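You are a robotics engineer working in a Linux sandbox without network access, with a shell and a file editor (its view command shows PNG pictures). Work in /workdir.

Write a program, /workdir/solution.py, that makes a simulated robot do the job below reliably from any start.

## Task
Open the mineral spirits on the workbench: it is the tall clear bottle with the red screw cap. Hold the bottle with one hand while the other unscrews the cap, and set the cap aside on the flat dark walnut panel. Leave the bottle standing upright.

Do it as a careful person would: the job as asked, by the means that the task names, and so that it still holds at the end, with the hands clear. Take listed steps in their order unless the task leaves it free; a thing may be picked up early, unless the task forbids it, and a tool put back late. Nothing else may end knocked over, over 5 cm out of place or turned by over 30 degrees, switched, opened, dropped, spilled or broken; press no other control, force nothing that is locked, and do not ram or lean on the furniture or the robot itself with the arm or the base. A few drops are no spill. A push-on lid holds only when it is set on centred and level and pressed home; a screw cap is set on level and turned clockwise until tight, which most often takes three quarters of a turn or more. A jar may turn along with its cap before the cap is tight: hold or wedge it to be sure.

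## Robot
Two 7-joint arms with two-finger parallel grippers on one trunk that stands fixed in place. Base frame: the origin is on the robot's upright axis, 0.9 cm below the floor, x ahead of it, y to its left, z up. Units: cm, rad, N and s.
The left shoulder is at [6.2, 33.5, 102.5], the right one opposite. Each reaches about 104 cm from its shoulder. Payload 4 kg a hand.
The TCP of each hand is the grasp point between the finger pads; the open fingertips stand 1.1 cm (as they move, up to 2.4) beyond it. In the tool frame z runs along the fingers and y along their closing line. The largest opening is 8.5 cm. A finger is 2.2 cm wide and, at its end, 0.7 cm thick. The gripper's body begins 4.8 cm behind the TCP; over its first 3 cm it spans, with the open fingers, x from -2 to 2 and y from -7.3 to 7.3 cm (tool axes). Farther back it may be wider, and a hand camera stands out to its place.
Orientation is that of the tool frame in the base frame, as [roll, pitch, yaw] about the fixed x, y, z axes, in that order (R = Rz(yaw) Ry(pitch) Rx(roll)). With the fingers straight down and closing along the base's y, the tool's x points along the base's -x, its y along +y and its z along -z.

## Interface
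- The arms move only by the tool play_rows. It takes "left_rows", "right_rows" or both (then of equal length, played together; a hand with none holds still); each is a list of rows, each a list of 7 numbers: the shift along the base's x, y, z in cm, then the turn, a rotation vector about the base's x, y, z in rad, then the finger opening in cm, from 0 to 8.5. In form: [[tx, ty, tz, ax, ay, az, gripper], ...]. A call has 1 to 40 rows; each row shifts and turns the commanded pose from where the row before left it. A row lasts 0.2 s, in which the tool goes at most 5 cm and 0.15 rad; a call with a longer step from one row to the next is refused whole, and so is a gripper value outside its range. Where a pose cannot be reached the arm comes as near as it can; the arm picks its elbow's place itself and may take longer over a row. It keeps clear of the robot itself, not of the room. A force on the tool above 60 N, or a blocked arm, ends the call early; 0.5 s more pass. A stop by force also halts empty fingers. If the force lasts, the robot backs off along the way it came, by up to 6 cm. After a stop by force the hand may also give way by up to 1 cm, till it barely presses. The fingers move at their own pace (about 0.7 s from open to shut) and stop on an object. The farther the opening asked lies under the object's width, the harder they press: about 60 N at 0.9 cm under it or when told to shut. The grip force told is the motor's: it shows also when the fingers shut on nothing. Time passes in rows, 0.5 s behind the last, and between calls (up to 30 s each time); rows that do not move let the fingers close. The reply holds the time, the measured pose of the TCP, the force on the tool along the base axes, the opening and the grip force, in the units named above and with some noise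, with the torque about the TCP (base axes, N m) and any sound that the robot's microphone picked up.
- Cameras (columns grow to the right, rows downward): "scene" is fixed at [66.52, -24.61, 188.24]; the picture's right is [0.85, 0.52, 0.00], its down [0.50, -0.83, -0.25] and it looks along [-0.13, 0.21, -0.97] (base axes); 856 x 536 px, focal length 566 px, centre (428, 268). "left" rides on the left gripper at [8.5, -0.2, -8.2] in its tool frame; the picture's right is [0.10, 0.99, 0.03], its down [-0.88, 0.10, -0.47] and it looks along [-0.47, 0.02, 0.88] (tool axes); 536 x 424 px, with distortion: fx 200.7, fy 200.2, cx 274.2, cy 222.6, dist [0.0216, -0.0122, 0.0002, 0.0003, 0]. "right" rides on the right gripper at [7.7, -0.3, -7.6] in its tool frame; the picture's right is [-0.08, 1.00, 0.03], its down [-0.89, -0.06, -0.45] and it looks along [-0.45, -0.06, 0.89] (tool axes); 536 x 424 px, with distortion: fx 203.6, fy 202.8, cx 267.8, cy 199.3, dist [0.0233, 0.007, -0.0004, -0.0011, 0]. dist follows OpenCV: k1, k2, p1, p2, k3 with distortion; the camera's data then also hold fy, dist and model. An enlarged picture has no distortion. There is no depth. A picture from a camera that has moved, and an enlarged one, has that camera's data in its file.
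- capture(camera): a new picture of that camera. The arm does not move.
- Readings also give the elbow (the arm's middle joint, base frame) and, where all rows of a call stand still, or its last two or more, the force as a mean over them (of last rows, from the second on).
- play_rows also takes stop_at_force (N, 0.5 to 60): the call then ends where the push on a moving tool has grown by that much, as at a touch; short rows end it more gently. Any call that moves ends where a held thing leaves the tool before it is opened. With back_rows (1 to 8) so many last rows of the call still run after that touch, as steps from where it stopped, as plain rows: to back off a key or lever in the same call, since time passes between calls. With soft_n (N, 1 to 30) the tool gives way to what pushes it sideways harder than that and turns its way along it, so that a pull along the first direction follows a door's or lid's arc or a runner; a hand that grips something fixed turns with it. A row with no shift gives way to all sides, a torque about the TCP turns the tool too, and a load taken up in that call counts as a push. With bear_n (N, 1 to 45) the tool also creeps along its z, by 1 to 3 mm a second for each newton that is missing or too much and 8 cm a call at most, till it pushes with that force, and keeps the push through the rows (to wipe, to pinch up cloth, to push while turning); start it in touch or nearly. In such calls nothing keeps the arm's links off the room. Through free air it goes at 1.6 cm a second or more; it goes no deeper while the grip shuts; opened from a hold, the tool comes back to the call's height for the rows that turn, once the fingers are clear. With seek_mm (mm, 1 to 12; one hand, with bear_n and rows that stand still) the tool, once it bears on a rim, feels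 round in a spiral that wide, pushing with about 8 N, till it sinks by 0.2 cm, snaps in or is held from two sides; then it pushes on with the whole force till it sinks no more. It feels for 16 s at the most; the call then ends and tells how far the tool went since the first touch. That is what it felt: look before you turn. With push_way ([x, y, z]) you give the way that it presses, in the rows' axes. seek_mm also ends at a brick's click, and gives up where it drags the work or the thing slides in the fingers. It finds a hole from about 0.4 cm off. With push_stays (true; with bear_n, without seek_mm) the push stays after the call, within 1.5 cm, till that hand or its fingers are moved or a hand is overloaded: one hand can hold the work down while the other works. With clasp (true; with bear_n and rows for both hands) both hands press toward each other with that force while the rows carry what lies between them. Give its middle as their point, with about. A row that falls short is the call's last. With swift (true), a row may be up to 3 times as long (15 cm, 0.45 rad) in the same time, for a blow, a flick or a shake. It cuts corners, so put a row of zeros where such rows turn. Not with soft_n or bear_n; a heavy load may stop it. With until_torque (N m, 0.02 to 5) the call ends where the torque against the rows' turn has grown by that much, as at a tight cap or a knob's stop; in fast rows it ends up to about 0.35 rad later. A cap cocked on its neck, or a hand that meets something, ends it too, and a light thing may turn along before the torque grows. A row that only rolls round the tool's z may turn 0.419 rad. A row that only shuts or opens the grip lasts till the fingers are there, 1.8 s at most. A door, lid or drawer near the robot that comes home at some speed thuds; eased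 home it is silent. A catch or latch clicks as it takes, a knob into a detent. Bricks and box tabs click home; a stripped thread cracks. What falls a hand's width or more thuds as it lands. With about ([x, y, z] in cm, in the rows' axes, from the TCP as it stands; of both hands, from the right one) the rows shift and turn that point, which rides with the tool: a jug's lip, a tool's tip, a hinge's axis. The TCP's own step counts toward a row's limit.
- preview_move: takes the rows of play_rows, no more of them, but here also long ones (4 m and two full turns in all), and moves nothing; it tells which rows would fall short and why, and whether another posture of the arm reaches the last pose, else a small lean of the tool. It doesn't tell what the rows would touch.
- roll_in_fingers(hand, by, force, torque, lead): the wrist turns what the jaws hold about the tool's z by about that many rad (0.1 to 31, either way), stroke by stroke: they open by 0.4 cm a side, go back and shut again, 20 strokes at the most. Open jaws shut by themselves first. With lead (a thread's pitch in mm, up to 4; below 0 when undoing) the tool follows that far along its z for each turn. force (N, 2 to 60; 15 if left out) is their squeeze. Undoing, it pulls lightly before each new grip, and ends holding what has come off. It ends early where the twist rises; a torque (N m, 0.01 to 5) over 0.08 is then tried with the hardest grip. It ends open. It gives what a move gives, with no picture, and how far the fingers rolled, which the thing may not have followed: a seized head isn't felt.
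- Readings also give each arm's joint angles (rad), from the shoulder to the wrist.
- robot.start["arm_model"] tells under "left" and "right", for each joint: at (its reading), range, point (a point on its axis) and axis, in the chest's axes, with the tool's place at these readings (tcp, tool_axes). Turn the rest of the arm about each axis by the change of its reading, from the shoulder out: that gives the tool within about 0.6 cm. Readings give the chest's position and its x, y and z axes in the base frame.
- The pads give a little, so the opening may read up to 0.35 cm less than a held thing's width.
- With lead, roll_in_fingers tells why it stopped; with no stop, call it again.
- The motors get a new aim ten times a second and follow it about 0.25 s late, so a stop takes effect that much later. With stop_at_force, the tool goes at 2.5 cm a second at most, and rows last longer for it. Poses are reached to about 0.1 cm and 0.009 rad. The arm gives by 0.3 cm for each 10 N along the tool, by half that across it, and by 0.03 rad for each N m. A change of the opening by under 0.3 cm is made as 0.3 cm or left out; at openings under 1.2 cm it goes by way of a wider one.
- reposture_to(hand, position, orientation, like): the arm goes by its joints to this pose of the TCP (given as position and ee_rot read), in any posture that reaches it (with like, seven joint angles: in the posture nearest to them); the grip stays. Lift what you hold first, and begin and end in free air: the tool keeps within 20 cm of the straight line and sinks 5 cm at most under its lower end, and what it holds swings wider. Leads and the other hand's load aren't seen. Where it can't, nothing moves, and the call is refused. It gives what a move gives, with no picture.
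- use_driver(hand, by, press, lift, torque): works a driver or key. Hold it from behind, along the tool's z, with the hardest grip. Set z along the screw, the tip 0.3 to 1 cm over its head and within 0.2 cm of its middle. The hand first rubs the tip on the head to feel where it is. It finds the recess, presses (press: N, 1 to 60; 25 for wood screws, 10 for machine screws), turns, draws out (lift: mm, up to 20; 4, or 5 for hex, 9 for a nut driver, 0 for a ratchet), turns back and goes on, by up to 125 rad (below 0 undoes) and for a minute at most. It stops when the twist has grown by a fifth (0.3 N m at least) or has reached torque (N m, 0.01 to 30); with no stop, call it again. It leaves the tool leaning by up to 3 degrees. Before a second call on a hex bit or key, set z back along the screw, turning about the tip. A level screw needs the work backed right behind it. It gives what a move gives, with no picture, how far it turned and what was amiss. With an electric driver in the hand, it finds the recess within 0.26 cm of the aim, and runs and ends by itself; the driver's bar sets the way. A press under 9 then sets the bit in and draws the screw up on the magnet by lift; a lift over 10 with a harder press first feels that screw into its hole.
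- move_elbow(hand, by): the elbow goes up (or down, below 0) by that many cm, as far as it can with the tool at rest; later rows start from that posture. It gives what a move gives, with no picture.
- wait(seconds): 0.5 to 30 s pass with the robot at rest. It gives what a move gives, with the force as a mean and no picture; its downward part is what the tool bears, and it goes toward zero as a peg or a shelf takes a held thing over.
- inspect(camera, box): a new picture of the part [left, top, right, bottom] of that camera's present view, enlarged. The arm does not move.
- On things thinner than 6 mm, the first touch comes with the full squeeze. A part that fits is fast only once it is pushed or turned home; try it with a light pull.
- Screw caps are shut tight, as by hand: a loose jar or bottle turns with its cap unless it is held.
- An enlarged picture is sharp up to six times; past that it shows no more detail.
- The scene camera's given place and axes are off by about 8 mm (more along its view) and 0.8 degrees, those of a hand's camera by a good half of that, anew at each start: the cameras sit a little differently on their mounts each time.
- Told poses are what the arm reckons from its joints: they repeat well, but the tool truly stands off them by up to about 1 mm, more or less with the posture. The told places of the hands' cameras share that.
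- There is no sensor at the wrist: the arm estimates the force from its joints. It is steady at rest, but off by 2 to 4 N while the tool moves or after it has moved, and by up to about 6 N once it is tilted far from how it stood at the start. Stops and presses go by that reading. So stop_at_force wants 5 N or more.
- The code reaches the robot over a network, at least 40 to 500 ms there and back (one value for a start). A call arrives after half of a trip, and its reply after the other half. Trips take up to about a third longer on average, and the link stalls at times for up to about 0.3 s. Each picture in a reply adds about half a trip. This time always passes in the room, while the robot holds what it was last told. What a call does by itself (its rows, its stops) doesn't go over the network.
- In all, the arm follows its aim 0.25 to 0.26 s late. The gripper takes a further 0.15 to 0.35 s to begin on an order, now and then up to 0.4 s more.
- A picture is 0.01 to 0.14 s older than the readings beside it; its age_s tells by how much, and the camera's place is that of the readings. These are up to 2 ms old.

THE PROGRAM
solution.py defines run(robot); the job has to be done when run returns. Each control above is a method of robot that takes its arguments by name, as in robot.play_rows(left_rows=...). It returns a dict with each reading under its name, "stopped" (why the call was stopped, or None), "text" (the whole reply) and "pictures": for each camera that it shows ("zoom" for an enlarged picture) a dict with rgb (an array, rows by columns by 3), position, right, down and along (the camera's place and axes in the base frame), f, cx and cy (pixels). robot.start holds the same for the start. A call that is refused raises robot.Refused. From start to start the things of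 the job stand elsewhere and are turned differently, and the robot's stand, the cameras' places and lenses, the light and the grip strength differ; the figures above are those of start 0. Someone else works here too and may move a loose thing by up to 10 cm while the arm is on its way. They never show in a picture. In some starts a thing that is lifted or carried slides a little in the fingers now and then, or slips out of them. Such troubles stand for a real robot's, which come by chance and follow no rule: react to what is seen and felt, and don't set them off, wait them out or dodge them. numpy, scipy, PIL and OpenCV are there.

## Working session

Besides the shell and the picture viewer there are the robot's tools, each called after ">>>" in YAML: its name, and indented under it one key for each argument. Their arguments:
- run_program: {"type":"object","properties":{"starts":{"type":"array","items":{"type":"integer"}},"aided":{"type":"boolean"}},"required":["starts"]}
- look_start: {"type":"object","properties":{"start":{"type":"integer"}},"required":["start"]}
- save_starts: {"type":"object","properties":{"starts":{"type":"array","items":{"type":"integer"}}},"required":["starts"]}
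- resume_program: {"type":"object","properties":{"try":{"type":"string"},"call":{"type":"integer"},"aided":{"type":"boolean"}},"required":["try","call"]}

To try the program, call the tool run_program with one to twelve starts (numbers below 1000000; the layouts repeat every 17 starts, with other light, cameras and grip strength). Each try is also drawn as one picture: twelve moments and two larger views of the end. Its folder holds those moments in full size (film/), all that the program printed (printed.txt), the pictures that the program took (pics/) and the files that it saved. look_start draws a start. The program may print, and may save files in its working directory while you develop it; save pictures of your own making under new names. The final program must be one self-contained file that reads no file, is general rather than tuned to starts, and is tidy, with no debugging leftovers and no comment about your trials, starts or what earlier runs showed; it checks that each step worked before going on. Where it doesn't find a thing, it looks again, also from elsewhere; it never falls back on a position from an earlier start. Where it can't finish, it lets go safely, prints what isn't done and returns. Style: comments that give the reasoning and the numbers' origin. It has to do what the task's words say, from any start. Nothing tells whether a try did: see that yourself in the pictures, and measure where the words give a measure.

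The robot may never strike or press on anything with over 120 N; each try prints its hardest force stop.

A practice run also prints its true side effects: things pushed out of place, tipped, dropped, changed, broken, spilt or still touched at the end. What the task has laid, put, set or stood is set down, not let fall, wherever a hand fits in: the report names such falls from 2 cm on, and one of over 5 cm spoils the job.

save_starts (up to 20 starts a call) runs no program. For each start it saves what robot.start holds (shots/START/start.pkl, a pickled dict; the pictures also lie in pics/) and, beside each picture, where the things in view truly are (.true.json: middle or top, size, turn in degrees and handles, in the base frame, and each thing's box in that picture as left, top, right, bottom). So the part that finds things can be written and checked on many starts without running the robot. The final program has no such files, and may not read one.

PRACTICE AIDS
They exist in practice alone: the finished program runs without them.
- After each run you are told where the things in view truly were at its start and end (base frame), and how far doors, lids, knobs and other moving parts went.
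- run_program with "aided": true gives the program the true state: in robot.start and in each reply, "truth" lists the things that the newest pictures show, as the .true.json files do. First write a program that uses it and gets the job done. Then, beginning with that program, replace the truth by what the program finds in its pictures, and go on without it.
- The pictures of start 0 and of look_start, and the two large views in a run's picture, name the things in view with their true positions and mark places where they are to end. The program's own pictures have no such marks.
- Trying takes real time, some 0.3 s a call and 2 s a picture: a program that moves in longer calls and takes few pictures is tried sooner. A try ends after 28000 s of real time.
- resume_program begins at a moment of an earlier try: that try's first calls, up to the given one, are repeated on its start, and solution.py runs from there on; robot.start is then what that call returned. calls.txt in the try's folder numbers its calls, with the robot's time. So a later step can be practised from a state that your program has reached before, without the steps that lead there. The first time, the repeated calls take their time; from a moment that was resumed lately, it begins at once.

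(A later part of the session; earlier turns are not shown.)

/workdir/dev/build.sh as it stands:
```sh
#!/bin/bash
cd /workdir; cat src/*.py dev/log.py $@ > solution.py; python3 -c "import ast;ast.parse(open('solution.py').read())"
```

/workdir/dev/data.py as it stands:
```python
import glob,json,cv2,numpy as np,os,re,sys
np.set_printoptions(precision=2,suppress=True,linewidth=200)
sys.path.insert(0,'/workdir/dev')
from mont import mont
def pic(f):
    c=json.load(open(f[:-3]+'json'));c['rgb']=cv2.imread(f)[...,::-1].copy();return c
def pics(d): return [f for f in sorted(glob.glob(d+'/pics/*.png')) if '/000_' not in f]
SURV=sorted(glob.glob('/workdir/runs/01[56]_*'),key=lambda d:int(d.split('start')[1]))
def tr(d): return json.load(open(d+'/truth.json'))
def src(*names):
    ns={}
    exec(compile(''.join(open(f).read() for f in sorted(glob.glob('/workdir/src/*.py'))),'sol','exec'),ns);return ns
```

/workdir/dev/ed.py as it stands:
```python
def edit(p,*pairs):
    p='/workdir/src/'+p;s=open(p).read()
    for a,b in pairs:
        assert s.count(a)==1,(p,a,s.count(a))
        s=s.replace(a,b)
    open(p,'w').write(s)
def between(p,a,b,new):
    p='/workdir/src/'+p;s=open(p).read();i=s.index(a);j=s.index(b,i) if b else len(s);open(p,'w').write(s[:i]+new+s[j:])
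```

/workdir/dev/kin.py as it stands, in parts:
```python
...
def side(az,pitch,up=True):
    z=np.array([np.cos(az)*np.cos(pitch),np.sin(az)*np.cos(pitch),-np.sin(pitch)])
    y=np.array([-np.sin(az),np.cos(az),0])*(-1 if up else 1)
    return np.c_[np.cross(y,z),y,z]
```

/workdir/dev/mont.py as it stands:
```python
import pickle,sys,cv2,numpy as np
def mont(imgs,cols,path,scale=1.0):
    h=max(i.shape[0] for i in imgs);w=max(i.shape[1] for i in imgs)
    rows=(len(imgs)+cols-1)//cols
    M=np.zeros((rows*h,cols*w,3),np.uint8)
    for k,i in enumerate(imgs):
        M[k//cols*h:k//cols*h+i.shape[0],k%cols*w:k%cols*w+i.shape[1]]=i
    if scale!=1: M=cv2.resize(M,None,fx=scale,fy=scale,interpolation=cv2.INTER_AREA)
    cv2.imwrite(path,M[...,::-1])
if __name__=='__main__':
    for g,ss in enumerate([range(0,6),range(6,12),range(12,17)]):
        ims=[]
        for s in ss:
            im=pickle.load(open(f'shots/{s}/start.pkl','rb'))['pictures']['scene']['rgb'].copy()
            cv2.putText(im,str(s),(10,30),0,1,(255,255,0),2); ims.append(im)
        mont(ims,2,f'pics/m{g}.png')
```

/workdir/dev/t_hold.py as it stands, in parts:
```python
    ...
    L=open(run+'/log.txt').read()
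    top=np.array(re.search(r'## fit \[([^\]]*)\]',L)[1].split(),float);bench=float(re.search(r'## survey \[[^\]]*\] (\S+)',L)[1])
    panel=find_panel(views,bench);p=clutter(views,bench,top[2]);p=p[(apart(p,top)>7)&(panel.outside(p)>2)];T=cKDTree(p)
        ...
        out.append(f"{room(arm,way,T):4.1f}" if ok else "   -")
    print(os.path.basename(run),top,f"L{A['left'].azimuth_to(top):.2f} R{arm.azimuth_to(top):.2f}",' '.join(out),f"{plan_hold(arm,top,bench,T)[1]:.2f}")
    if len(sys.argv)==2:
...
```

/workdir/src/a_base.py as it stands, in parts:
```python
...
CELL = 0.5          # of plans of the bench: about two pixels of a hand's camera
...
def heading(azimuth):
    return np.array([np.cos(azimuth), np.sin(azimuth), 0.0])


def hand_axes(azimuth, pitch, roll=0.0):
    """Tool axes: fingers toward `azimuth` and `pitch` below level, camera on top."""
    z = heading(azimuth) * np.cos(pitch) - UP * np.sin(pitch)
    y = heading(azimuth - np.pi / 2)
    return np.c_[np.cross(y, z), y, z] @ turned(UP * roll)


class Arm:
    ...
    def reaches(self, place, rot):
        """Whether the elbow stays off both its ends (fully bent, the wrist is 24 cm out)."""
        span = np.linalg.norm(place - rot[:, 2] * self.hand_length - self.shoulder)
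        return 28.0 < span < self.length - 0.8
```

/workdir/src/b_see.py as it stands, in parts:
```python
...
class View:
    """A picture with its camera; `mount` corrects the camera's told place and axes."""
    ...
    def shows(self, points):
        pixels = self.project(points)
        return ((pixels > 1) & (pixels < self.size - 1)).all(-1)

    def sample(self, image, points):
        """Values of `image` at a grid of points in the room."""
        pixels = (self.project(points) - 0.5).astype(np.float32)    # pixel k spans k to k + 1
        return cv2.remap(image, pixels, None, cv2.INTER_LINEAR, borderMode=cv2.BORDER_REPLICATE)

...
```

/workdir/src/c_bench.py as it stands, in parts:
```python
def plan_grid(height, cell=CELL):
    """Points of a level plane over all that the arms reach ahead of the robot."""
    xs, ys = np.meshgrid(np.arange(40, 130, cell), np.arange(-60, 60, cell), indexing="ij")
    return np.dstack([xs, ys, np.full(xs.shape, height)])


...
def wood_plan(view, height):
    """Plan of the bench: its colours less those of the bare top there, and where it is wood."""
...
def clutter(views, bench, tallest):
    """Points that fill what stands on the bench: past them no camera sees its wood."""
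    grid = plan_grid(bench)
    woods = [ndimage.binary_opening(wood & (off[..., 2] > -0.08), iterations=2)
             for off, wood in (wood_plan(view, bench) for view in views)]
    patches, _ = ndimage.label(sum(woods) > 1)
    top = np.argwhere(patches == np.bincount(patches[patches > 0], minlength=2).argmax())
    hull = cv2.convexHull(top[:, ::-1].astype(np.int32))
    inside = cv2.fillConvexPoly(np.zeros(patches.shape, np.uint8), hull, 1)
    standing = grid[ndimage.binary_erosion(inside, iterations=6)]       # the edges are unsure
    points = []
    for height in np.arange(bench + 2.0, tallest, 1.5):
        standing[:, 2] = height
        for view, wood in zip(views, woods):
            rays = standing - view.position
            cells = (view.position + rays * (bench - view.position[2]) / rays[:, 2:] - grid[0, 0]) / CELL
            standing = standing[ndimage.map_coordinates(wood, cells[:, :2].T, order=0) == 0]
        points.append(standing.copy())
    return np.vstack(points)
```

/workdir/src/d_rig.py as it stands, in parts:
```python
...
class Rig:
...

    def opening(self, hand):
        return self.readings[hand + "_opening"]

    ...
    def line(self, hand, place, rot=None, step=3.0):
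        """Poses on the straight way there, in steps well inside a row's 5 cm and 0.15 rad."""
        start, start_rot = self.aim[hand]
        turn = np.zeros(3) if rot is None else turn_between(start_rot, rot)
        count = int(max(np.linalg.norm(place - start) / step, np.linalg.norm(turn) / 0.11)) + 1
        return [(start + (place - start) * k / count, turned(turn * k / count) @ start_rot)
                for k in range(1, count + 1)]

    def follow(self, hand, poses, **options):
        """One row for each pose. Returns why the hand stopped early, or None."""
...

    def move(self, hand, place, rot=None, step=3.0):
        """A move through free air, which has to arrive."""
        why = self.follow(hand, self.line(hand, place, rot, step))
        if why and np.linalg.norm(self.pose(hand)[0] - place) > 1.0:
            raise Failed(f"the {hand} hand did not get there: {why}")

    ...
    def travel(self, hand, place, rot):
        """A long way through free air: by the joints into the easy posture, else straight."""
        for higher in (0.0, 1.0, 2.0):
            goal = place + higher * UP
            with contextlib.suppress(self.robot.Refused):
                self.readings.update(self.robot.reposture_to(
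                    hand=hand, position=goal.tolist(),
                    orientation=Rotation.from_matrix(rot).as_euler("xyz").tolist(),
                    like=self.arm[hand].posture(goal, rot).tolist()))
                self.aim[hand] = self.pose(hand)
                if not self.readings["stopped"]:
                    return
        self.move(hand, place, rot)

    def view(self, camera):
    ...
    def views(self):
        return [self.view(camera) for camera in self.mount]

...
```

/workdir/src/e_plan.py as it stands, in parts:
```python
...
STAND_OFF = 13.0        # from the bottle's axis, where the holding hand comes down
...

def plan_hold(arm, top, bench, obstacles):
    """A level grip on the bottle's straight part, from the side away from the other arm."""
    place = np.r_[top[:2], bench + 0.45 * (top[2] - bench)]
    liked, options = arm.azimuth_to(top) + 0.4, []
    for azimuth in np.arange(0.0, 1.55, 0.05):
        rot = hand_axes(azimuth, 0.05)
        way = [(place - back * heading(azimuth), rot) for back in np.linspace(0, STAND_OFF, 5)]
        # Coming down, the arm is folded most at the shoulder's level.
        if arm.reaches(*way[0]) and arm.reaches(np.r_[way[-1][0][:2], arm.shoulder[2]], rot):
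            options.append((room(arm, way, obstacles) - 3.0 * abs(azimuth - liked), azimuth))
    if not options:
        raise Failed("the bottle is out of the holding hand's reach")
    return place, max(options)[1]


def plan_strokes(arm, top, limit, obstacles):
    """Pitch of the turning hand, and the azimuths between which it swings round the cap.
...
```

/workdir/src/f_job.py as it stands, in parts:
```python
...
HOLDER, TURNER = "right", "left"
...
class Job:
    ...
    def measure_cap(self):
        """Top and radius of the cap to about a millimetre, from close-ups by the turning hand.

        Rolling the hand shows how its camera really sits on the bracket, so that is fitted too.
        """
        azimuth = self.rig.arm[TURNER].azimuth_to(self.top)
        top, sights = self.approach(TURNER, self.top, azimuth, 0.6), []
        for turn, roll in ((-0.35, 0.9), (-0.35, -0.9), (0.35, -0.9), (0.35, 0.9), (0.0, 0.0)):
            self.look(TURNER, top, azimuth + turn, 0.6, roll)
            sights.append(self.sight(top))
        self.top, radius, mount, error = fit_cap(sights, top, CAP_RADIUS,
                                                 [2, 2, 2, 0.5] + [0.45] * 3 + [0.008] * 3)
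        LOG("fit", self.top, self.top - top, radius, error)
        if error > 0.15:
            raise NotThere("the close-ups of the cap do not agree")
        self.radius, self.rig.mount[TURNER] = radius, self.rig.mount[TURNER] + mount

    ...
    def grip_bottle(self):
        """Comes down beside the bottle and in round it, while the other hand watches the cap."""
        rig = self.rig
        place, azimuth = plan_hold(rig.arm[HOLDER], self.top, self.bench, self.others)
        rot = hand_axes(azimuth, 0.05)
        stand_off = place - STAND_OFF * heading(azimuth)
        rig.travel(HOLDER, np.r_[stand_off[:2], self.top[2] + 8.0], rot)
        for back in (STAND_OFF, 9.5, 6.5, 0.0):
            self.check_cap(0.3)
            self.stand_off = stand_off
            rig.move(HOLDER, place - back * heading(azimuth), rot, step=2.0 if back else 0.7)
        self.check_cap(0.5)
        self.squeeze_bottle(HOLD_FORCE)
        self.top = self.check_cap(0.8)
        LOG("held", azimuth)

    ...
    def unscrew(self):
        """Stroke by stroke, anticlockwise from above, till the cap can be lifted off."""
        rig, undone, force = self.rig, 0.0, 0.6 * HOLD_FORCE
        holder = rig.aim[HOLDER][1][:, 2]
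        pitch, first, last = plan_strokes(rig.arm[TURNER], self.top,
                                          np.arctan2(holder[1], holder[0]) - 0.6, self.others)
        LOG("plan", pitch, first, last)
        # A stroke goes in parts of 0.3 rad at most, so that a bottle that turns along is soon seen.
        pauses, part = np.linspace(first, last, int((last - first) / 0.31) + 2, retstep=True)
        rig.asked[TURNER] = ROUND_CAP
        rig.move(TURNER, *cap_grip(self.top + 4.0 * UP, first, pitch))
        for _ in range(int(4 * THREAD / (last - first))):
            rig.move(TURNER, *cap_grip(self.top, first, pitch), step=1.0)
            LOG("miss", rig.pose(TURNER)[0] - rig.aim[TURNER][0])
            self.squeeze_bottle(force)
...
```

View /workdir/pics/v.png

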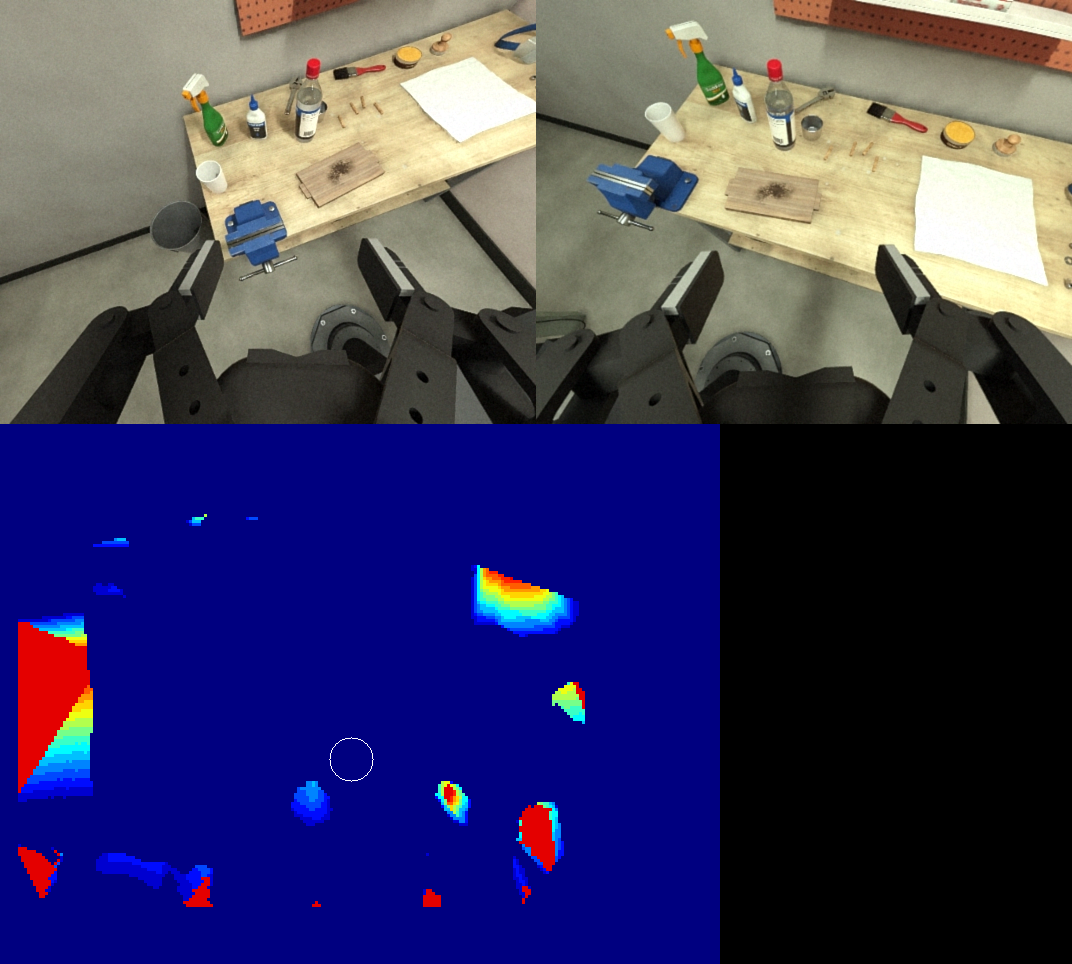

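```bash
cd /workdir/dev && cp -r ../src ../old/src_v3 && python3 - <<'EOF'
from ed import *
between('c_bench.py','    standing = grid[ndimage.binary_erosion',None,'''    standing = ndimage.binary_erosion(inside, iterations=6)     # the edges are unsure
    points = []
    for height in np.arange(bench + 2.0, tallest, 1.5):
        level = plan_grid(height)
        for view, wood in zip(views, woods):
            ends = view.position + (level - view.position) * (bench - view.position[2]) / (height - view.position[2])
            cells = np.moveaxis(ends - grid[0, 0], -1, 0)[:2] / CELL
            standing &= ndimage.map_coordinates(wood, cells, order=0) == 0
        if not points:      # nothing stands on a foot under 2.5 cm wide: such specks are noise
            standing = ndimage.binary_opening(standing, iterations=2)
        points.append(level[standing])
    return np.vstack(points)

''')
edit('e_plan.py',('''def plan_hold(arm, top, bench, obstacles):
    """A level grip on the bottle's straight part, from the side away from the other arm."""''','''def plan_hold(arm, top, bench, limit, obstacles):
    """A level grip on the bottle's straight part, at an azimuth over `limit`: the other hand's side."""'''),
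('np.arange(0.0, 1.55, 0.05)','np.arange(limit, 1.55, 0.05)'))
edit('d_rig.py',('''    def move(self, hand, place, rot=None, step=3.0):''','''    def move(self, hand, place, rot=None, step=3.0, **options):'''),
('why = self.follow(hand, self.line(hand, place, rot, step))','why = self.follow(hand, self.line(hand, place, rot, step), **options)'),
('''into the easy posture, else straight."""''','''into the easy posture, else straight and warily."""'''),
('''        self.move(hand, place, rot)
''','''        self.move(hand, place, rot, stop_at_force=15.0)
'''))
edit('f_job.py',('''((-0.35, 0.9), (-0.35, -0.9), (0.35, -0.9), (0.35, 0.9), (0.0, 0.0))''','''((0.35, 0.9), (0.35, -0.9), (-0.35, -0.9), (-0.35, 0.9), (-0.35, 0.0))'''),
('''so that is fitted too.
''','''so that is fitted too.
        The hand ends on its own side of the bottle, and leaves the rest to the other one.
'''),
('''        place, azimuth = plan_hold(rig.arm[HOLDER], self.top, self.bench, self.others)
''','''        # Seen from the bottle, an open hand at the stand-off takes up 1 rad.
        place, azimuth = plan_hold(rig.arm[HOLDER], self.top, self.bench,
                                   rig.azimuth(TURNER) + 1.15, self.others)
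'''),
('''        holder = rig.aim[HOLDER][1][:, 2]
        pitch, first, last = plan_strokes(rig.arm[TURNER], self.top,
                                          np.arctan2(holder[1], holder[0]) - 0.6, self.others)
''','''        # The holding hand's camera stands up beside the neck, and needs 0.6 rad.
        pitch, first, last = plan_strokes(rig.arm[TURNER], self.top, rig.azimuth(HOLDER) - 0.6, self.others)
'''))
edit('d_rig.py',('''    def opening(self, hand):''','''    def azimuth(self, hand):
        fingers = self.aim[hand][1][:, 2]
        return np.arctan2(fingers[1], fingers[0])

    def opening(self, hand):'''))
EOF
sed -i 's/plan_hold(arm,top,bench,T)/plan_hold(arm,top,bench,A["left"].azimuth_to(top)+.8,T)/' t_hold.py; sed -i "s/A\[\"left\"\]/A['left']/" t_hold.py; python3 t_hold.py ../runs/045_* ../runs/042_* ../runs/040_* ../runs/033_* 2>&1 | cut -c1-160; grep -c REFUSED ../runs/0[34]*/log.txt | grep -v ':0'
```

```text
045_start1 [ 67.75  -2.07 119.9 ] L-0.52 R0.46  4.0  4.0  4.0    -    -    -    -  4.0  4.0  4.0  4.0  4.0  4.0  4.0  1.8 -0.8 0.88
045_start11 [ 95.92  -1.42 114.71] L-0.37 R0.34  3.4  3.0  2.7  2.4  2.1  2.0  1.9  2.0  1.7  1.3    -    -    -    -    -    - 0.73
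045_start12 [ 69.07  -2.3  115.82] L-0.51 R0.45  4.0  4.0  4.0    -    -    -    -  4.0  4.0  4.0  4.0  4.0  4.0  4.0  4.0  0.1 0.84
045_start13 [ 64.75  -0.83 108.25] L-0.52 R0.50  4.0  4.0  4.0    -    -    -    -    -  4.0  4.0  4.0  4.0  4.0  4.0  4.0  2.1 0.88
045_start14 [ 71.68   5.   104.4 ] L-0.40 R0.52 -2.9 -4.5 -4.1 -2.5 -2.2 -1.0  0.8  2.8  0.6 -3.5 -4.8 -4.7 -4.5 -4.7 -4.7 -4.2 0.75
045_start15 [ 71.23   6.43 110.44] L-0.39 R0.54  1.9  0.3 -0.8 -0.9 -2.3 -2.8 -1.9 -0.8 -1.6 -2.8 -1.3  1.1  0.0 -0.7  1.2  2.3 1.11
045_start16 [ 88.99   1.31 117.71] L-0.36 R0.39  4.0  4.0  4.0  4.0  4.0  4.0  4.0  4.0  4.0  4.0  4.0  4.0  4.0    -    -    - 0.79
045_start3 [ 90.19   5.56 116.32] L-0.31 R0.43  4.0  4.0  4.0  4.0  4.0  4.0  4.0  4.0  4.0  4.0  4.0  4.0    -    -    -    - 0.84
045_start5 [ 70.6   15.45 115.82] L-0.27 R0.64 -1.5 -1.2 -0.6  0.1  0.6  1.0  1.1  1.3  1.5  1.7  2.1  2.5  3.0  3.5  4.0  4.0 1.38
045_start9 [ 64.11   5.99 104.42] L-0.43 R0.59  1.9  2.0  2.3  2.6  3.0    -    -    -  4.0  4.0  4.0  4.0  4.0  4.0  4.0  1.3 1.02
042_start0 [ 64.75   6.3  106.31] L-0.43 R0.59  4.0  4.0  4.0  4.0  4.0    -    -    -  4.0  4.0  4.0  4.0  4.0  4.0  4.0  4.0 0.97
042_start10 [ 84.35  10.62 105.01] L-0.28 R0.51  3.8  4.0  4.0  4.0  4.0  4.0  4.0  4.0  4.0  4.0  4.0  4.0  3.8 -0.4    -    - 0.92
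042_start12 [ 69.1   -2.32 115.81] L-0.51 R0.45  4.0  4.0  4.0    -    -    -    -  4.0  4.0  4.0  4.0  4.0  4.0  4.0  4.0  0.1 0.84
042_start13 [ 64.74  -0.81 108.25] L-0.52 R0.50  4.0  4.0  4.0    -    -    -    -    -  4.0  4.0  4.0  4.0  4.0  4.0  4.0  2.1 0.88
042_start14 [ 71.66   5.01 104.41] L-0.40 R0.52  4.0  4.0  4.0  4.0  4.0  4.0  4.0  4.0  4.0  1.9 -2.0 -4.7 -4.6 -4.2 -4.7 -4.6 0.85
042_start4 [ 61.86   3.4  106.44] L-0.49 R0.58  4.0  4.0  4.0    -    -    -    -    -    -  4.0  4.0  4.0  4.0  4.0  4.0  4.0 0.96
042_start6 [ 65.67  -8.94 105.42] L-0.61 R0.38  4.0    -    -    -    -    -    -    -  4.0  4.0  4.0  4.0  4.0 -0.1 -4.7 -4.6 0.79
042_start7 [ 88.66  -0.11 109.5 ] L-0.38 R0.38  4.0  4.0  4.0  4.0  4.0  4.0  4.0  4.0  4.0  4.0  4.0  1.9 -2.5    -    -    - 0.77
042_start8 [ 76.     7.03 107.28] L-0.36 R0.52  4.0  4.0  4.0  4.0  4.0  4.0  4.0  4.0  4.0  4.0  4.0  4.0  4.0  4.0  3.2 -1.3 0.89
042_start9 [ 64.09   6.01 104.43] L-0.43 R0.59  1.8  2.0  2.2  2.6  3.0    -    -    -  4.0  4.0  4.0  4.0  4.0  4.0  4.0  1.3 1.02
040_start112 [ 84.25  10.65 105.02] L-0.28 R0.51  4.0  4.0  3.9  3.1  1.8  0.4 -0.6 -0.6  0.2  1.7  3.0  3.8  3.7 -1.1    -    - 1.12
040_start113 [ 95.94  -1.31 114.87] L-0.36 R0.34  4.0  4.0  4.0  4.0  4.0  4.0  4.0  4.0  4.0  4.0    -    -    -    -    -    - 0.74
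040_start2 [ 95.05  10.31 118.53] L-0.25 R0.45  4.0  4.0  4.0  4.0  4.0  4.0  4.0  4.0  4.0  4.0    -    -    -    -    -    - 0.85
033_start105 [ 90.22   5.53 116.39] L-0.32 R0.43  4.0  4.0  4.0  4.0  4.0  4.0  4.0  4.0  4.0  4.0  4.0  4.0    -    -    -    - 0.83
033_start109 [ 88.59   0.   109.46] L-0.38 R0.38  4.0  4.0  4.0  4.0  4.0  4.0  4.0  4.0  4.0  4.0  4.0  3.8  0.0    -    -    - 0.77
033_start111 [ 64.34   6.08 104.4 ] L-0.43 R0.59  1.3  1.5  1.9  2.2  2.7    -    -    -  4.0  4.0  4.0  4.0  4.0  4.0  4.0  1.3 0.97
033_start112 [ 84.26  10.64 105.03] L-0.28 R0.51  4.0  4.0  3.8  3.1  1.8  0.4 -0.6 -0.6  0.2  1.7  3.0  3.8  3.7 -1.1    -    - 1.12
033_start113 [ 96.01  -1.33 114.84] L-0.36 R0.34  4.0  4.0  4.0  4.0  4.0  4.0  4.0  4.0  4.0  4.0    -    -    -    -    -    - 0.74
033_start118 [ 88.99   1.3  117.81] L-0.36 R0.39  4.0  4.0  4.0  4.0  4.0  4.0  4.0  4.0  4.0  4.0  4.0  4.0  4.0    -    -    - 0.79
033_start2 [ 94.99  10.34 118.55] L-0.25 R0.45  4.0  4.0  4.0  4.0  4.0  4.0  4.0  4.0  4.0  4.0    -    -    -    -    -    - 0.85
../runs/040_start2/log.txt:3
../runs/041_start3/log.txt:1
../runs/041_start5/log.txt:1
../runs/042_start14/log.txt:3
../runs/045_start11/log.txt:3
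../runs/045_start14/log.txt:3
```

```bash
cd /workdir/dev && python3 t_hold.py ../runs/045_start14 >/dev/null; cp ../pics/v.png ../pics/v1.png; python3 t_hold.py ../runs/045_start15 > /dev/null; python3 -c "
import cv2,numpy as np
a=cv2.imread('/workdir/pics/v1.png');b=cv2.imread('/workdir/pics/v.png');cv2.imwrite('/workdir/pics/v2.png',cv2.resize(np.hstack([a,b]),None,fx=.75,fy=.75,interpolation=cv2.INTER_AREA))"; for r in 040_start2 042_start14 045_start14; do grep -B2 -A4 -m1 REFUSED ../runs/$r/log.txt | cut -c1-110; done
```

```text
## let go
146 187.4 play right n9 p[86.54 0.65 129.06] q[-0.2 1.0 -1.3 0.8 0.2 0.3 0.8] |l F[0 0 -1] Tz-0.37 o3.64/27 |r
147 reposture_to right REFUSED it found no way there; nothing moved
148 reposture_to right REFUSED it found no way there; nothing moved
149 reposture_to right REFUSED it found no way there; nothing moved
150 192.5 play right n20 p[48.13 -41.92 134.01] q[-2.1 0.4 -2.0 1.3 -0.0 1.2 0.5] |l F[-1 -1 -1] Tz-0.56 o3.64
151 0.0 capt left min[95.3 10.6 105.3] y-86 t0 lid[95.5 10.8 121.5] y99 t0
21 0.0 insp left min[71.7 5.0 92.7] y-101 t0 lid[71.7 5.0 103.3] y-101 t0
## fit [71.66 5.01 104.41] [0.09 -0.51 -0.36] 1.41 0.03
22 reposture_to right REFUSED it found no way there; nothing moved
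23 reposture_to right REFUSED it found no way there; nothing moved
24 reposture_to right REFUSED it found no way there; nothing moved
25 48.6 play right n12 p[60.11 -1.16 112.39] q[2.9 -0.6 2.1 2.3 -0.2 -1.1 0.6] |l F[1 2 -3] Tz0.08 o8.50/0 |r 
26 0.0 insp left min[71.7 5.0 92.7] y-101 t0 lid[71.7 5.0 103.3] y-101 t0
21 0.0 insp left min[71.7 5.0 92.7] y-101 t0 lid[71.7 5.0 103.3] y-101 t0
## fit [71.68 5.00 104.40] [0.09 -0.52 -0.36] 1.42 0.04
22 reposture_to right REFUSED it found no way there; nothing moved
23 reposture_to right REFUSED it found no way there; nothing moved
24 reposture_to right REFUSED it found no way there; nothing moved
25 48.8 play right n12 p[60.56 -1.75 112.38] q[2.7 -0.8 1.9 2.3 -0.2 -1.1 0.9] |l F[1 2 -2] Tz0.00 o8.53/0 |r 
26 0.0 insp left min[71.7 5.0 92.7] y-101 t0 lid[71.7 5.0 103.3] y-101 t0
```

View /workdir/pics/v2.png

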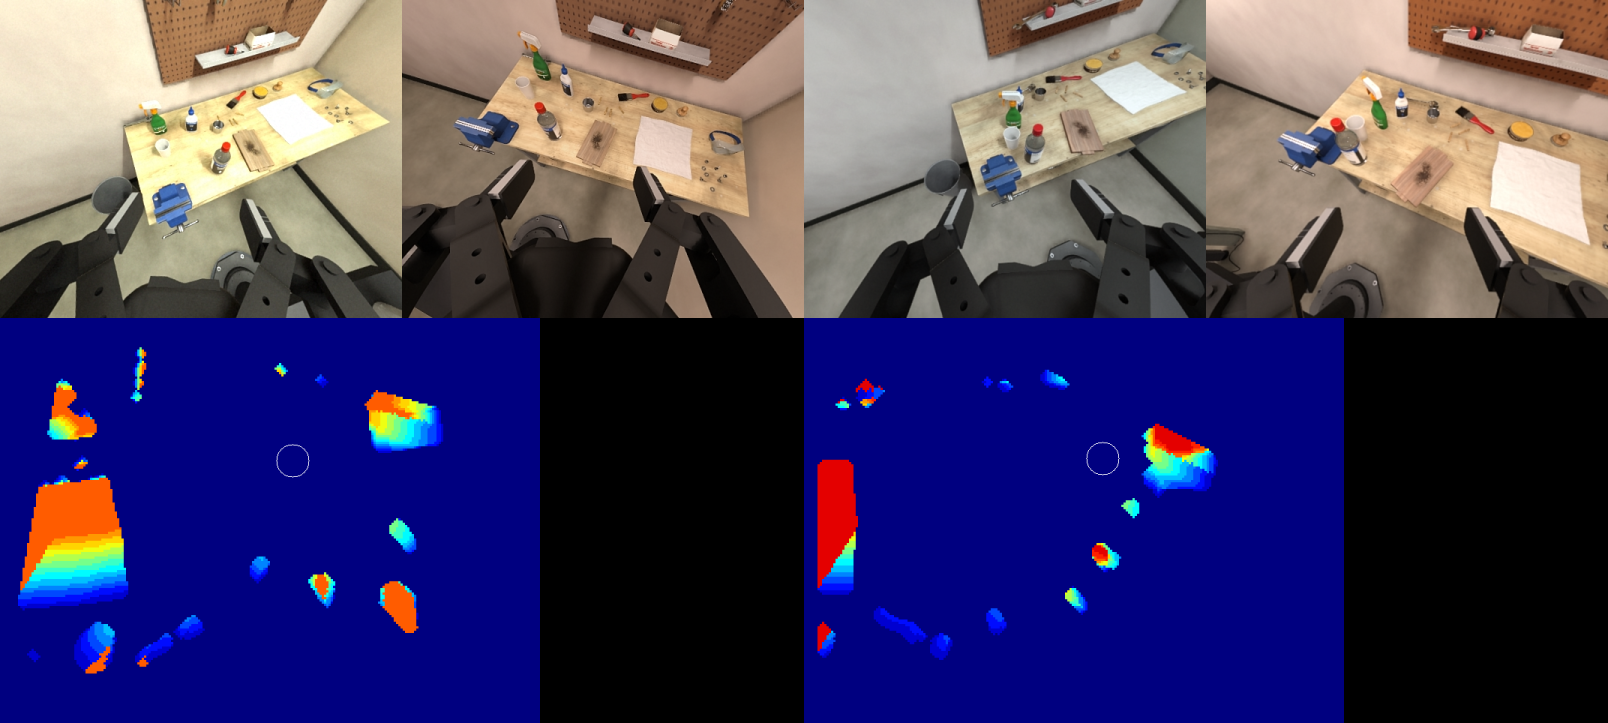

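```bash
cd /workdir/dev && cat > t_hull.py <<'EOF'
from data import *;import pickle,time,builtins
builtins.LOG=lambda *a,**k:0
globals().update(src())
ims=[]
for run in sys.argv[1:]:
    fs=pics(run)[:3];views=[View(pic(f)) for f in fs]
    L=open(run+'/log.txt').read()
    bench=float(re.search(r'## survey \[[^\]]*\] (\S+)',L)[1])
    woods = [ndimage.binary_opening(wood & (off[..., 2] > -0.08), iterations=2) for off, wood in (wood_plan(view, bench) for view in views)]
    patches, _ = ndimage.label(sum(woods) > 1)
    big=patches == np.bincount(patches[patches > 0], minlength=2).argmax()
    g=plan_grid(bench)
    shown=sum(v.shows(g) for v in views)
    strict=ndimage.binary_opening(big&(sum(woods)==shown),iterations=3)
    im=np.ascontiguousarray(views[2].sample(views[2].rgb,g)[...,::-1])
    im2=(np.dstack(woods)*200).astype(np.uint8)
    for m,c in ((big,(0,0,255)),(strict,(0,255,0))):
        h=cv2.convexHull(np.argwhere(m)[:,::-1].astype(np.int32));cv2.polylines(im,[h],True,c)
    cv2.putText(im,os.path.basename(run),(2,12),0,.4,(255,255,255));ims.append(np.hstack([im,im2]))
while len(ims)%3: ims.append(ims[0]*0)
cv2.imwrite('/workdir/pics/v.png',np.vstack([np.hstack(ims[i:i+3]) for i in range(0,len(ims),3)]))
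EOF
python3 t_hull.py ../runs/045_* ../runs/042_start{0,10,4,6,7,8} ../runs/040_start{112,2}
```

```text
(no output)
```

View /workdir/pics/v.png

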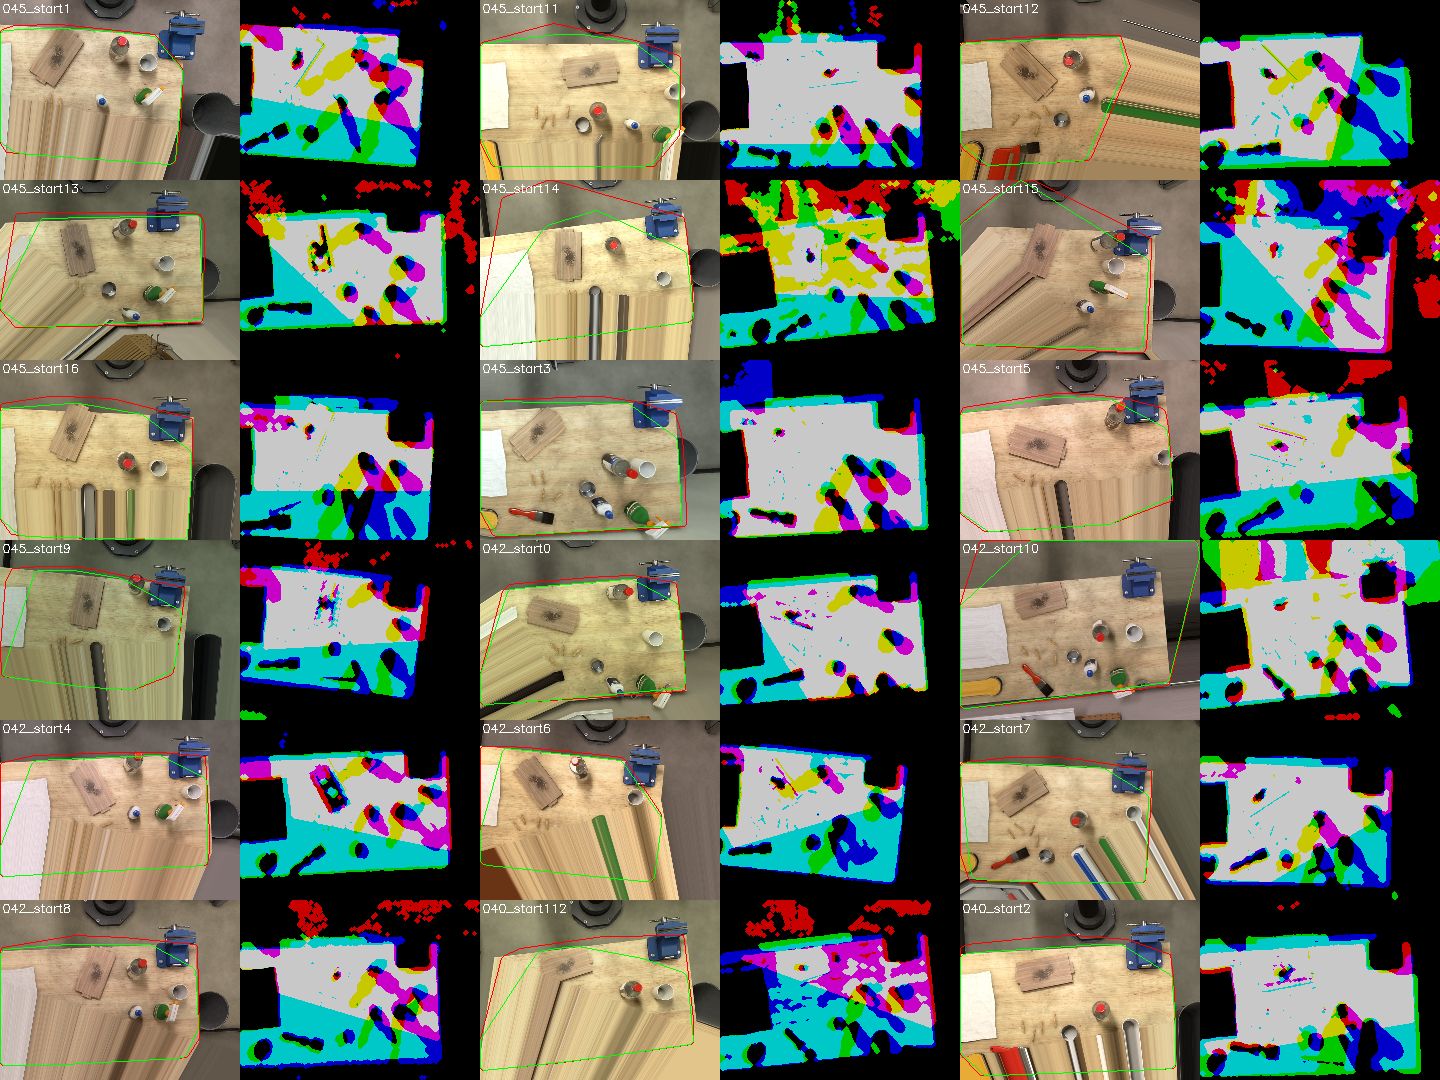

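```bash
cd /workdir/dev && cat > p_az.py <<'EOF'

def plan_hold(arm, top, bench, limit, obstacles):
    place = np.r_[top[:2], bench + 0.45 * (top[2] - bench)]
    options=[]
    for azimuth in np.arange(limit, 1.55, 0.05):
        rot = hand_axes(azimuth, 0.05)
        way = [(place - back * heading(azimuth), rot) for back in np.linspace(0, STAND_OFF, 5)]
        if arm.reaches(*way[0]) and arm.reaches(np.r_[way[-1][0][:2], arm.shoulder[2]], rot):
            options.append(azimuth)
    return place, min(options)
EOF
./build.sh dev/p_az.py
```

```text
(no output)
```

>>> run_program:
  starts: [11,1,14,0,2,5]
  aided: true

```text
start 11: the program ran to its end; ended at 192 s after 140 calls; force stops 0; side effects: none; picture: runs/046_start11/film.png
truly, at the start (base frame, cm): mineral spirits middle [96.0, -1.4, 102.0], turned 144.0 degrees; walnut back panel middle [75.4, -5.4, 90.5], turned 8.0 degrees; vice screw bar middle [54.4, 27.4, 94.2], turned to -0.0 degrees (shut 0.0, open 200.0); vice jaw middle [62.0, 27.5, 96.7], slid to -0.0 (shut 0.0, open 8.2)
truly, at the end (base frame, cm): mineral spirits middle [96.0, -1.4, 102.0], turned 144.0 degrees; walnut back panel middle [75.4, -5.4, 90.5], turned 8.0 degrees; vice jaw middle [62.0, 27.5, 96.7], slid to -0.0 (shut 0.0, open 8.2); vice screw bar middle [54.4, 27.4, 94.2], turned to -0.0 degrees (shut 0.0, open 200.0)
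truly, parts that move: vice screw bar turns from 0 (shut) to 200 (open) degrees: -0 at the start, -0 to -0 on the way, -0 at the end; vice jaw slides from 0 (shut) to 82 (open) mm: -0 at the start, -0 to -0 on the way, -0 at the end; water spray bottle trigger turns from 0 (shut) to 20 (open) degrees: -0 at the start, -0 to -0 on the way, -0 at the end; left workbench drawer slides from 0 (shut) to 395 (open) mm: 0 at the start, 0 to 0 on the way, 0 at the end
Done: the bottle is open and its cap lies on the walnut panel.

start 1: the program ran to its end; ended at 187 s after 118 calls; force stops 0; side effects: none; picture: runs/046_start1/film.png
truly, at the start (base frame, cm): mineral spirits middle [67.7, -2.1, 106.6], turned 0.0 degrees; walnut back panel middle [70.0, -31.7, 94.7], turned 56.0 degrees; vice screw bar middle [50.6, 28.5, 98.6], turned to 0.0 degrees (shut 0.0, open 200.0); vice jaw middle [58.5, 28.0, 101.2], slid to 0.0 (shut 0.0, open 8.5); lid middle [67.7, -2.1, 118.8], turned 0.0 degrees
truly, at the end (base frame, cm): mineral spirits middle [67.8, -2.1, 106.6], turned -3.0 degrees; walnut back panel middle [70.0, -31.7, 94.7], turned 56.0 degrees; vice jaw middle [58.5, 28.0, 101.2], slid to 0.0 (shut 0.0, open 8.5); vice screw bar middle [50.6, 28.5, 98.6], turned to 0.0 degrees (shut 0.0, open 200.0); lid middle [69.8, -31.8, 96.9], turned -94.0 degrees; water spray bottle trigger middle [86.7, 13.1, 112.9], turned to -0.0 degrees (shut 0.0, open 20.0)
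truly, parts that move: vice screw bar turns from 0 (shut) to 200 (open) degrees: 0 at the start, 0 to 0 on the way, 0 at the end; vice jaw slides from 0 (shut) to 85 (open) mm: 0 at the start, 0 to 0 on the way, 0 at the end; water spray bottle trigger turns from 0 (shut) to 20 (open) degrees: -0 at the start, -0 to -0 on the way, -0 at the end
Done: the bottle is open and its cap lies on the walnut panel.

start 14: the program ran to its end; ended at 223 s after 138 calls; force stops 0; side effects: none; picture: runs/046_start14/film.png
truly, at the start (base frame, cm): mineral spirits middle [71.7, 5.0, 92.7], turned -101.0 degrees; walnut back panel middle [76.9, -16.8, 82.3], turned 89.0 degrees; vice screw bar middle [50.9, 28.7, 85.7], turned to 0.0 degrees (shut 0.0, open 200.0); vice jaw middle [57.8, 29.5, 87.9], slid to 0.0 (shut 0.0, open 7.4); lid middle [71.7, 5.0, 103.3], turned -101.0 degrees
truly, at the end (base frame, cm): mineral spirits middle [71.7, 4.6, 92.7], turned -81.0 degrees; walnut back panel middle [76.9, -16.8, 82.3], turned 89.0 degrees
truly, parts that move: vice screw bar turns from 0 (shut) to 200 (open) degrees: 0 at the start, 0 to 0 on the way, 0 at the end; vice jaw slides from 0 (shut) to 74 (open) mm: 0 at the start, 0 to 0 on the way, 0 at the end; water spray bottle trigger turns from 0 (shut) to 20 (open) degrees: -0 at the start, -0 to -0 on the way, -0 at the end; left workbench drawer slides from 0 (shut) to 358 (open) mm: 0 at the start, 0 to 0 on the way, 0 at the end; right workbench drawer slides from 0 (shut) to 358 (open) mm: 0 at the start, 0 to 0 on the way, 0 at the end
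The bottle turned with its cap: holding it harder.
Done: the bottle is open and its cap lies on the walnut panel.

start 0: the program ran to its end; ended at 228 s after 145 calls; force stops 0; side effects: none; picture: runs/046_start0/film.png
truly, at the start (base frame, cm): mineral spirits middle [64.7, 6.3, 94.5], turned -117.0 degrees; walnut back panel middle [75.7, -23.6, 84.1], turned -14.0 degrees; lid middle [64.7, 6.3, 105.3], turned -33.0 degrees; vice screw bar middle [50.5, 25.6, 87.5], turned to 0.0 degrees (shut 0.0, open 200.0); vice jaw middle [57.4, 26.2, 89.8], slid to 0.0 (shut 0.0, open 7.5)
truly, at the end (base frame, cm): mineral spirits middle [64.8, 6.3, 94.5], turned -113.0 degrees; walnut back panel middle [75.7, -23.6, 84.1], turned -14.0 degrees
truly, parts that move: vice screw bar turns from 0 (shut) to 200 (open) degrees: 0 at the start, 0 to 0 on the way, 0 at the end; vice jaw slides from 0 (shut) to 75 (open) mm: 0 at the start, 0 to 0 on the way, 0 at the end; water spray bottle trigger turns from 0 (shut) to 20 (open) degrees: -0 at the start, -0 to -0 on the way, -0 at the end; left workbench drawer slides from 0 (shut) to 360 (open) mm: 0 at the start, 0 to 0 on the way, 0 at the end
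The cap is not set down on the panel yet: taking it up again.
Done: the bottle is open and its cap lies on the walnut panel.

start 2: the program ran to its end; ended at 224 s after 152 calls; force stops 0; side effects: none; picture: runs/046_start2/film.png
truly, at the start (base frame, cm): mineral spirits middle [95.2, 10.5, 105.3], turned -84.0 degrees; walnut back panel middle [74.8, -17.9, 93.4], turned 10.0 degrees; vice screw bar middle [53.1, 31.9, 97.3], turned to 0.0 degrees (shut 0.0, open 200.0); vice jaw middle [61.0, 32.2, 99.9], slid to 0.0 (shut 0.0, open 8.5)
truly, at the end (base frame, cm): mineral spirits middle [95.3, 10.5, 105.3], turned -84.0 degrees; walnut back panel middle [74.8, -17.9, 93.4], turned 10.0 degrees; vice jaw middle [61.0, 32.2, 99.9], slid to 0.0 (shut 0.0, open 8.5); vice screw bar middle [53.1, 31.9, 97.3], turned to 0.0 degrees (shut 0.0, open 200.0)
truly, parts that move: vice screw bar turns from 0 (shut) to 200 (open) degrees: 0 at the start, 0 to 0 on the way, 0 at the end; vice jaw slides from 0 (shut) to 85 (open) mm: 0 at the start, 0 to 0 on the way, 0 at the end; water spray bottle trigger turns from 0 (shut) to 20 (open) degrees: -0 at the start, -0 to -0 on the way, -0 at the end; left workbench drawer slides from 0 (shut) to 408 (open) mm: 0 at the start, 0 to 0 on the way, 0 at the end
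The cap is not set down on the panel yet: taking it up again.
Done: the bottle is open and its cap lies on the walnut panel.

start 5: the program ran to its end; ended at 192 s after 132 calls; force stops 0; side effects: white spirit broken; picture: runs/046_start5/film.png
truly, at the start (base frame, cm): mineral spirits middle [70.4, 15.5, 103.0], turned 59.0 degrees; walnut back panel middle [83.0, -21.3, 91.5], turned 165.0 degrees; vice screw bar middle [51.1, 28.5, 95.3], turned to -0.0 degrees (shut 0.0, open 200.0); vice jaw middle [58.7, 29.2, 97.7], slid to -0.0 (shut 0.0, open 8.2); lid middle [70.4, 15.5, 114.8], turned 132.0 degrees
truly, at the end (base frame, cm): mineral spirits middle [71.1, 15.7, 103.0], turned 56.0 degrees; walnut back panel middle [83.0, -21.3, 91.5], turned 165.0 degrees; vice jaw middle [58.7, 29.2, 97.7], slid to -0.0 (shut 0.0, open 8.2); vice screw bar middle [51.1, 28.5, 95.3], turned to -0.0 degrees (shut 0.0, open 200.0)
truly, parts that move: vice screw bar turns from 0 (shut) to 200 (open) degrees: -0 at the start, -0 to -0 on the way, -0 at the end; vice jaw slides from 0 (shut) to 82 (open) mm: -0 at the start, -0 to -0 on the way, -0 at the end; water spray bottle trigger turns from 0 (shut) to 20 (open) degrees: -0 at the start, -0 to -0 on the way, -0 at the end; left workbench drawer slides from 0 (shut) to 394 (open) mm: 0 at the start, 0 to 0 on the way, 0 at the end
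Done: the bottle is open and its cap lies on the walnut panel.
```

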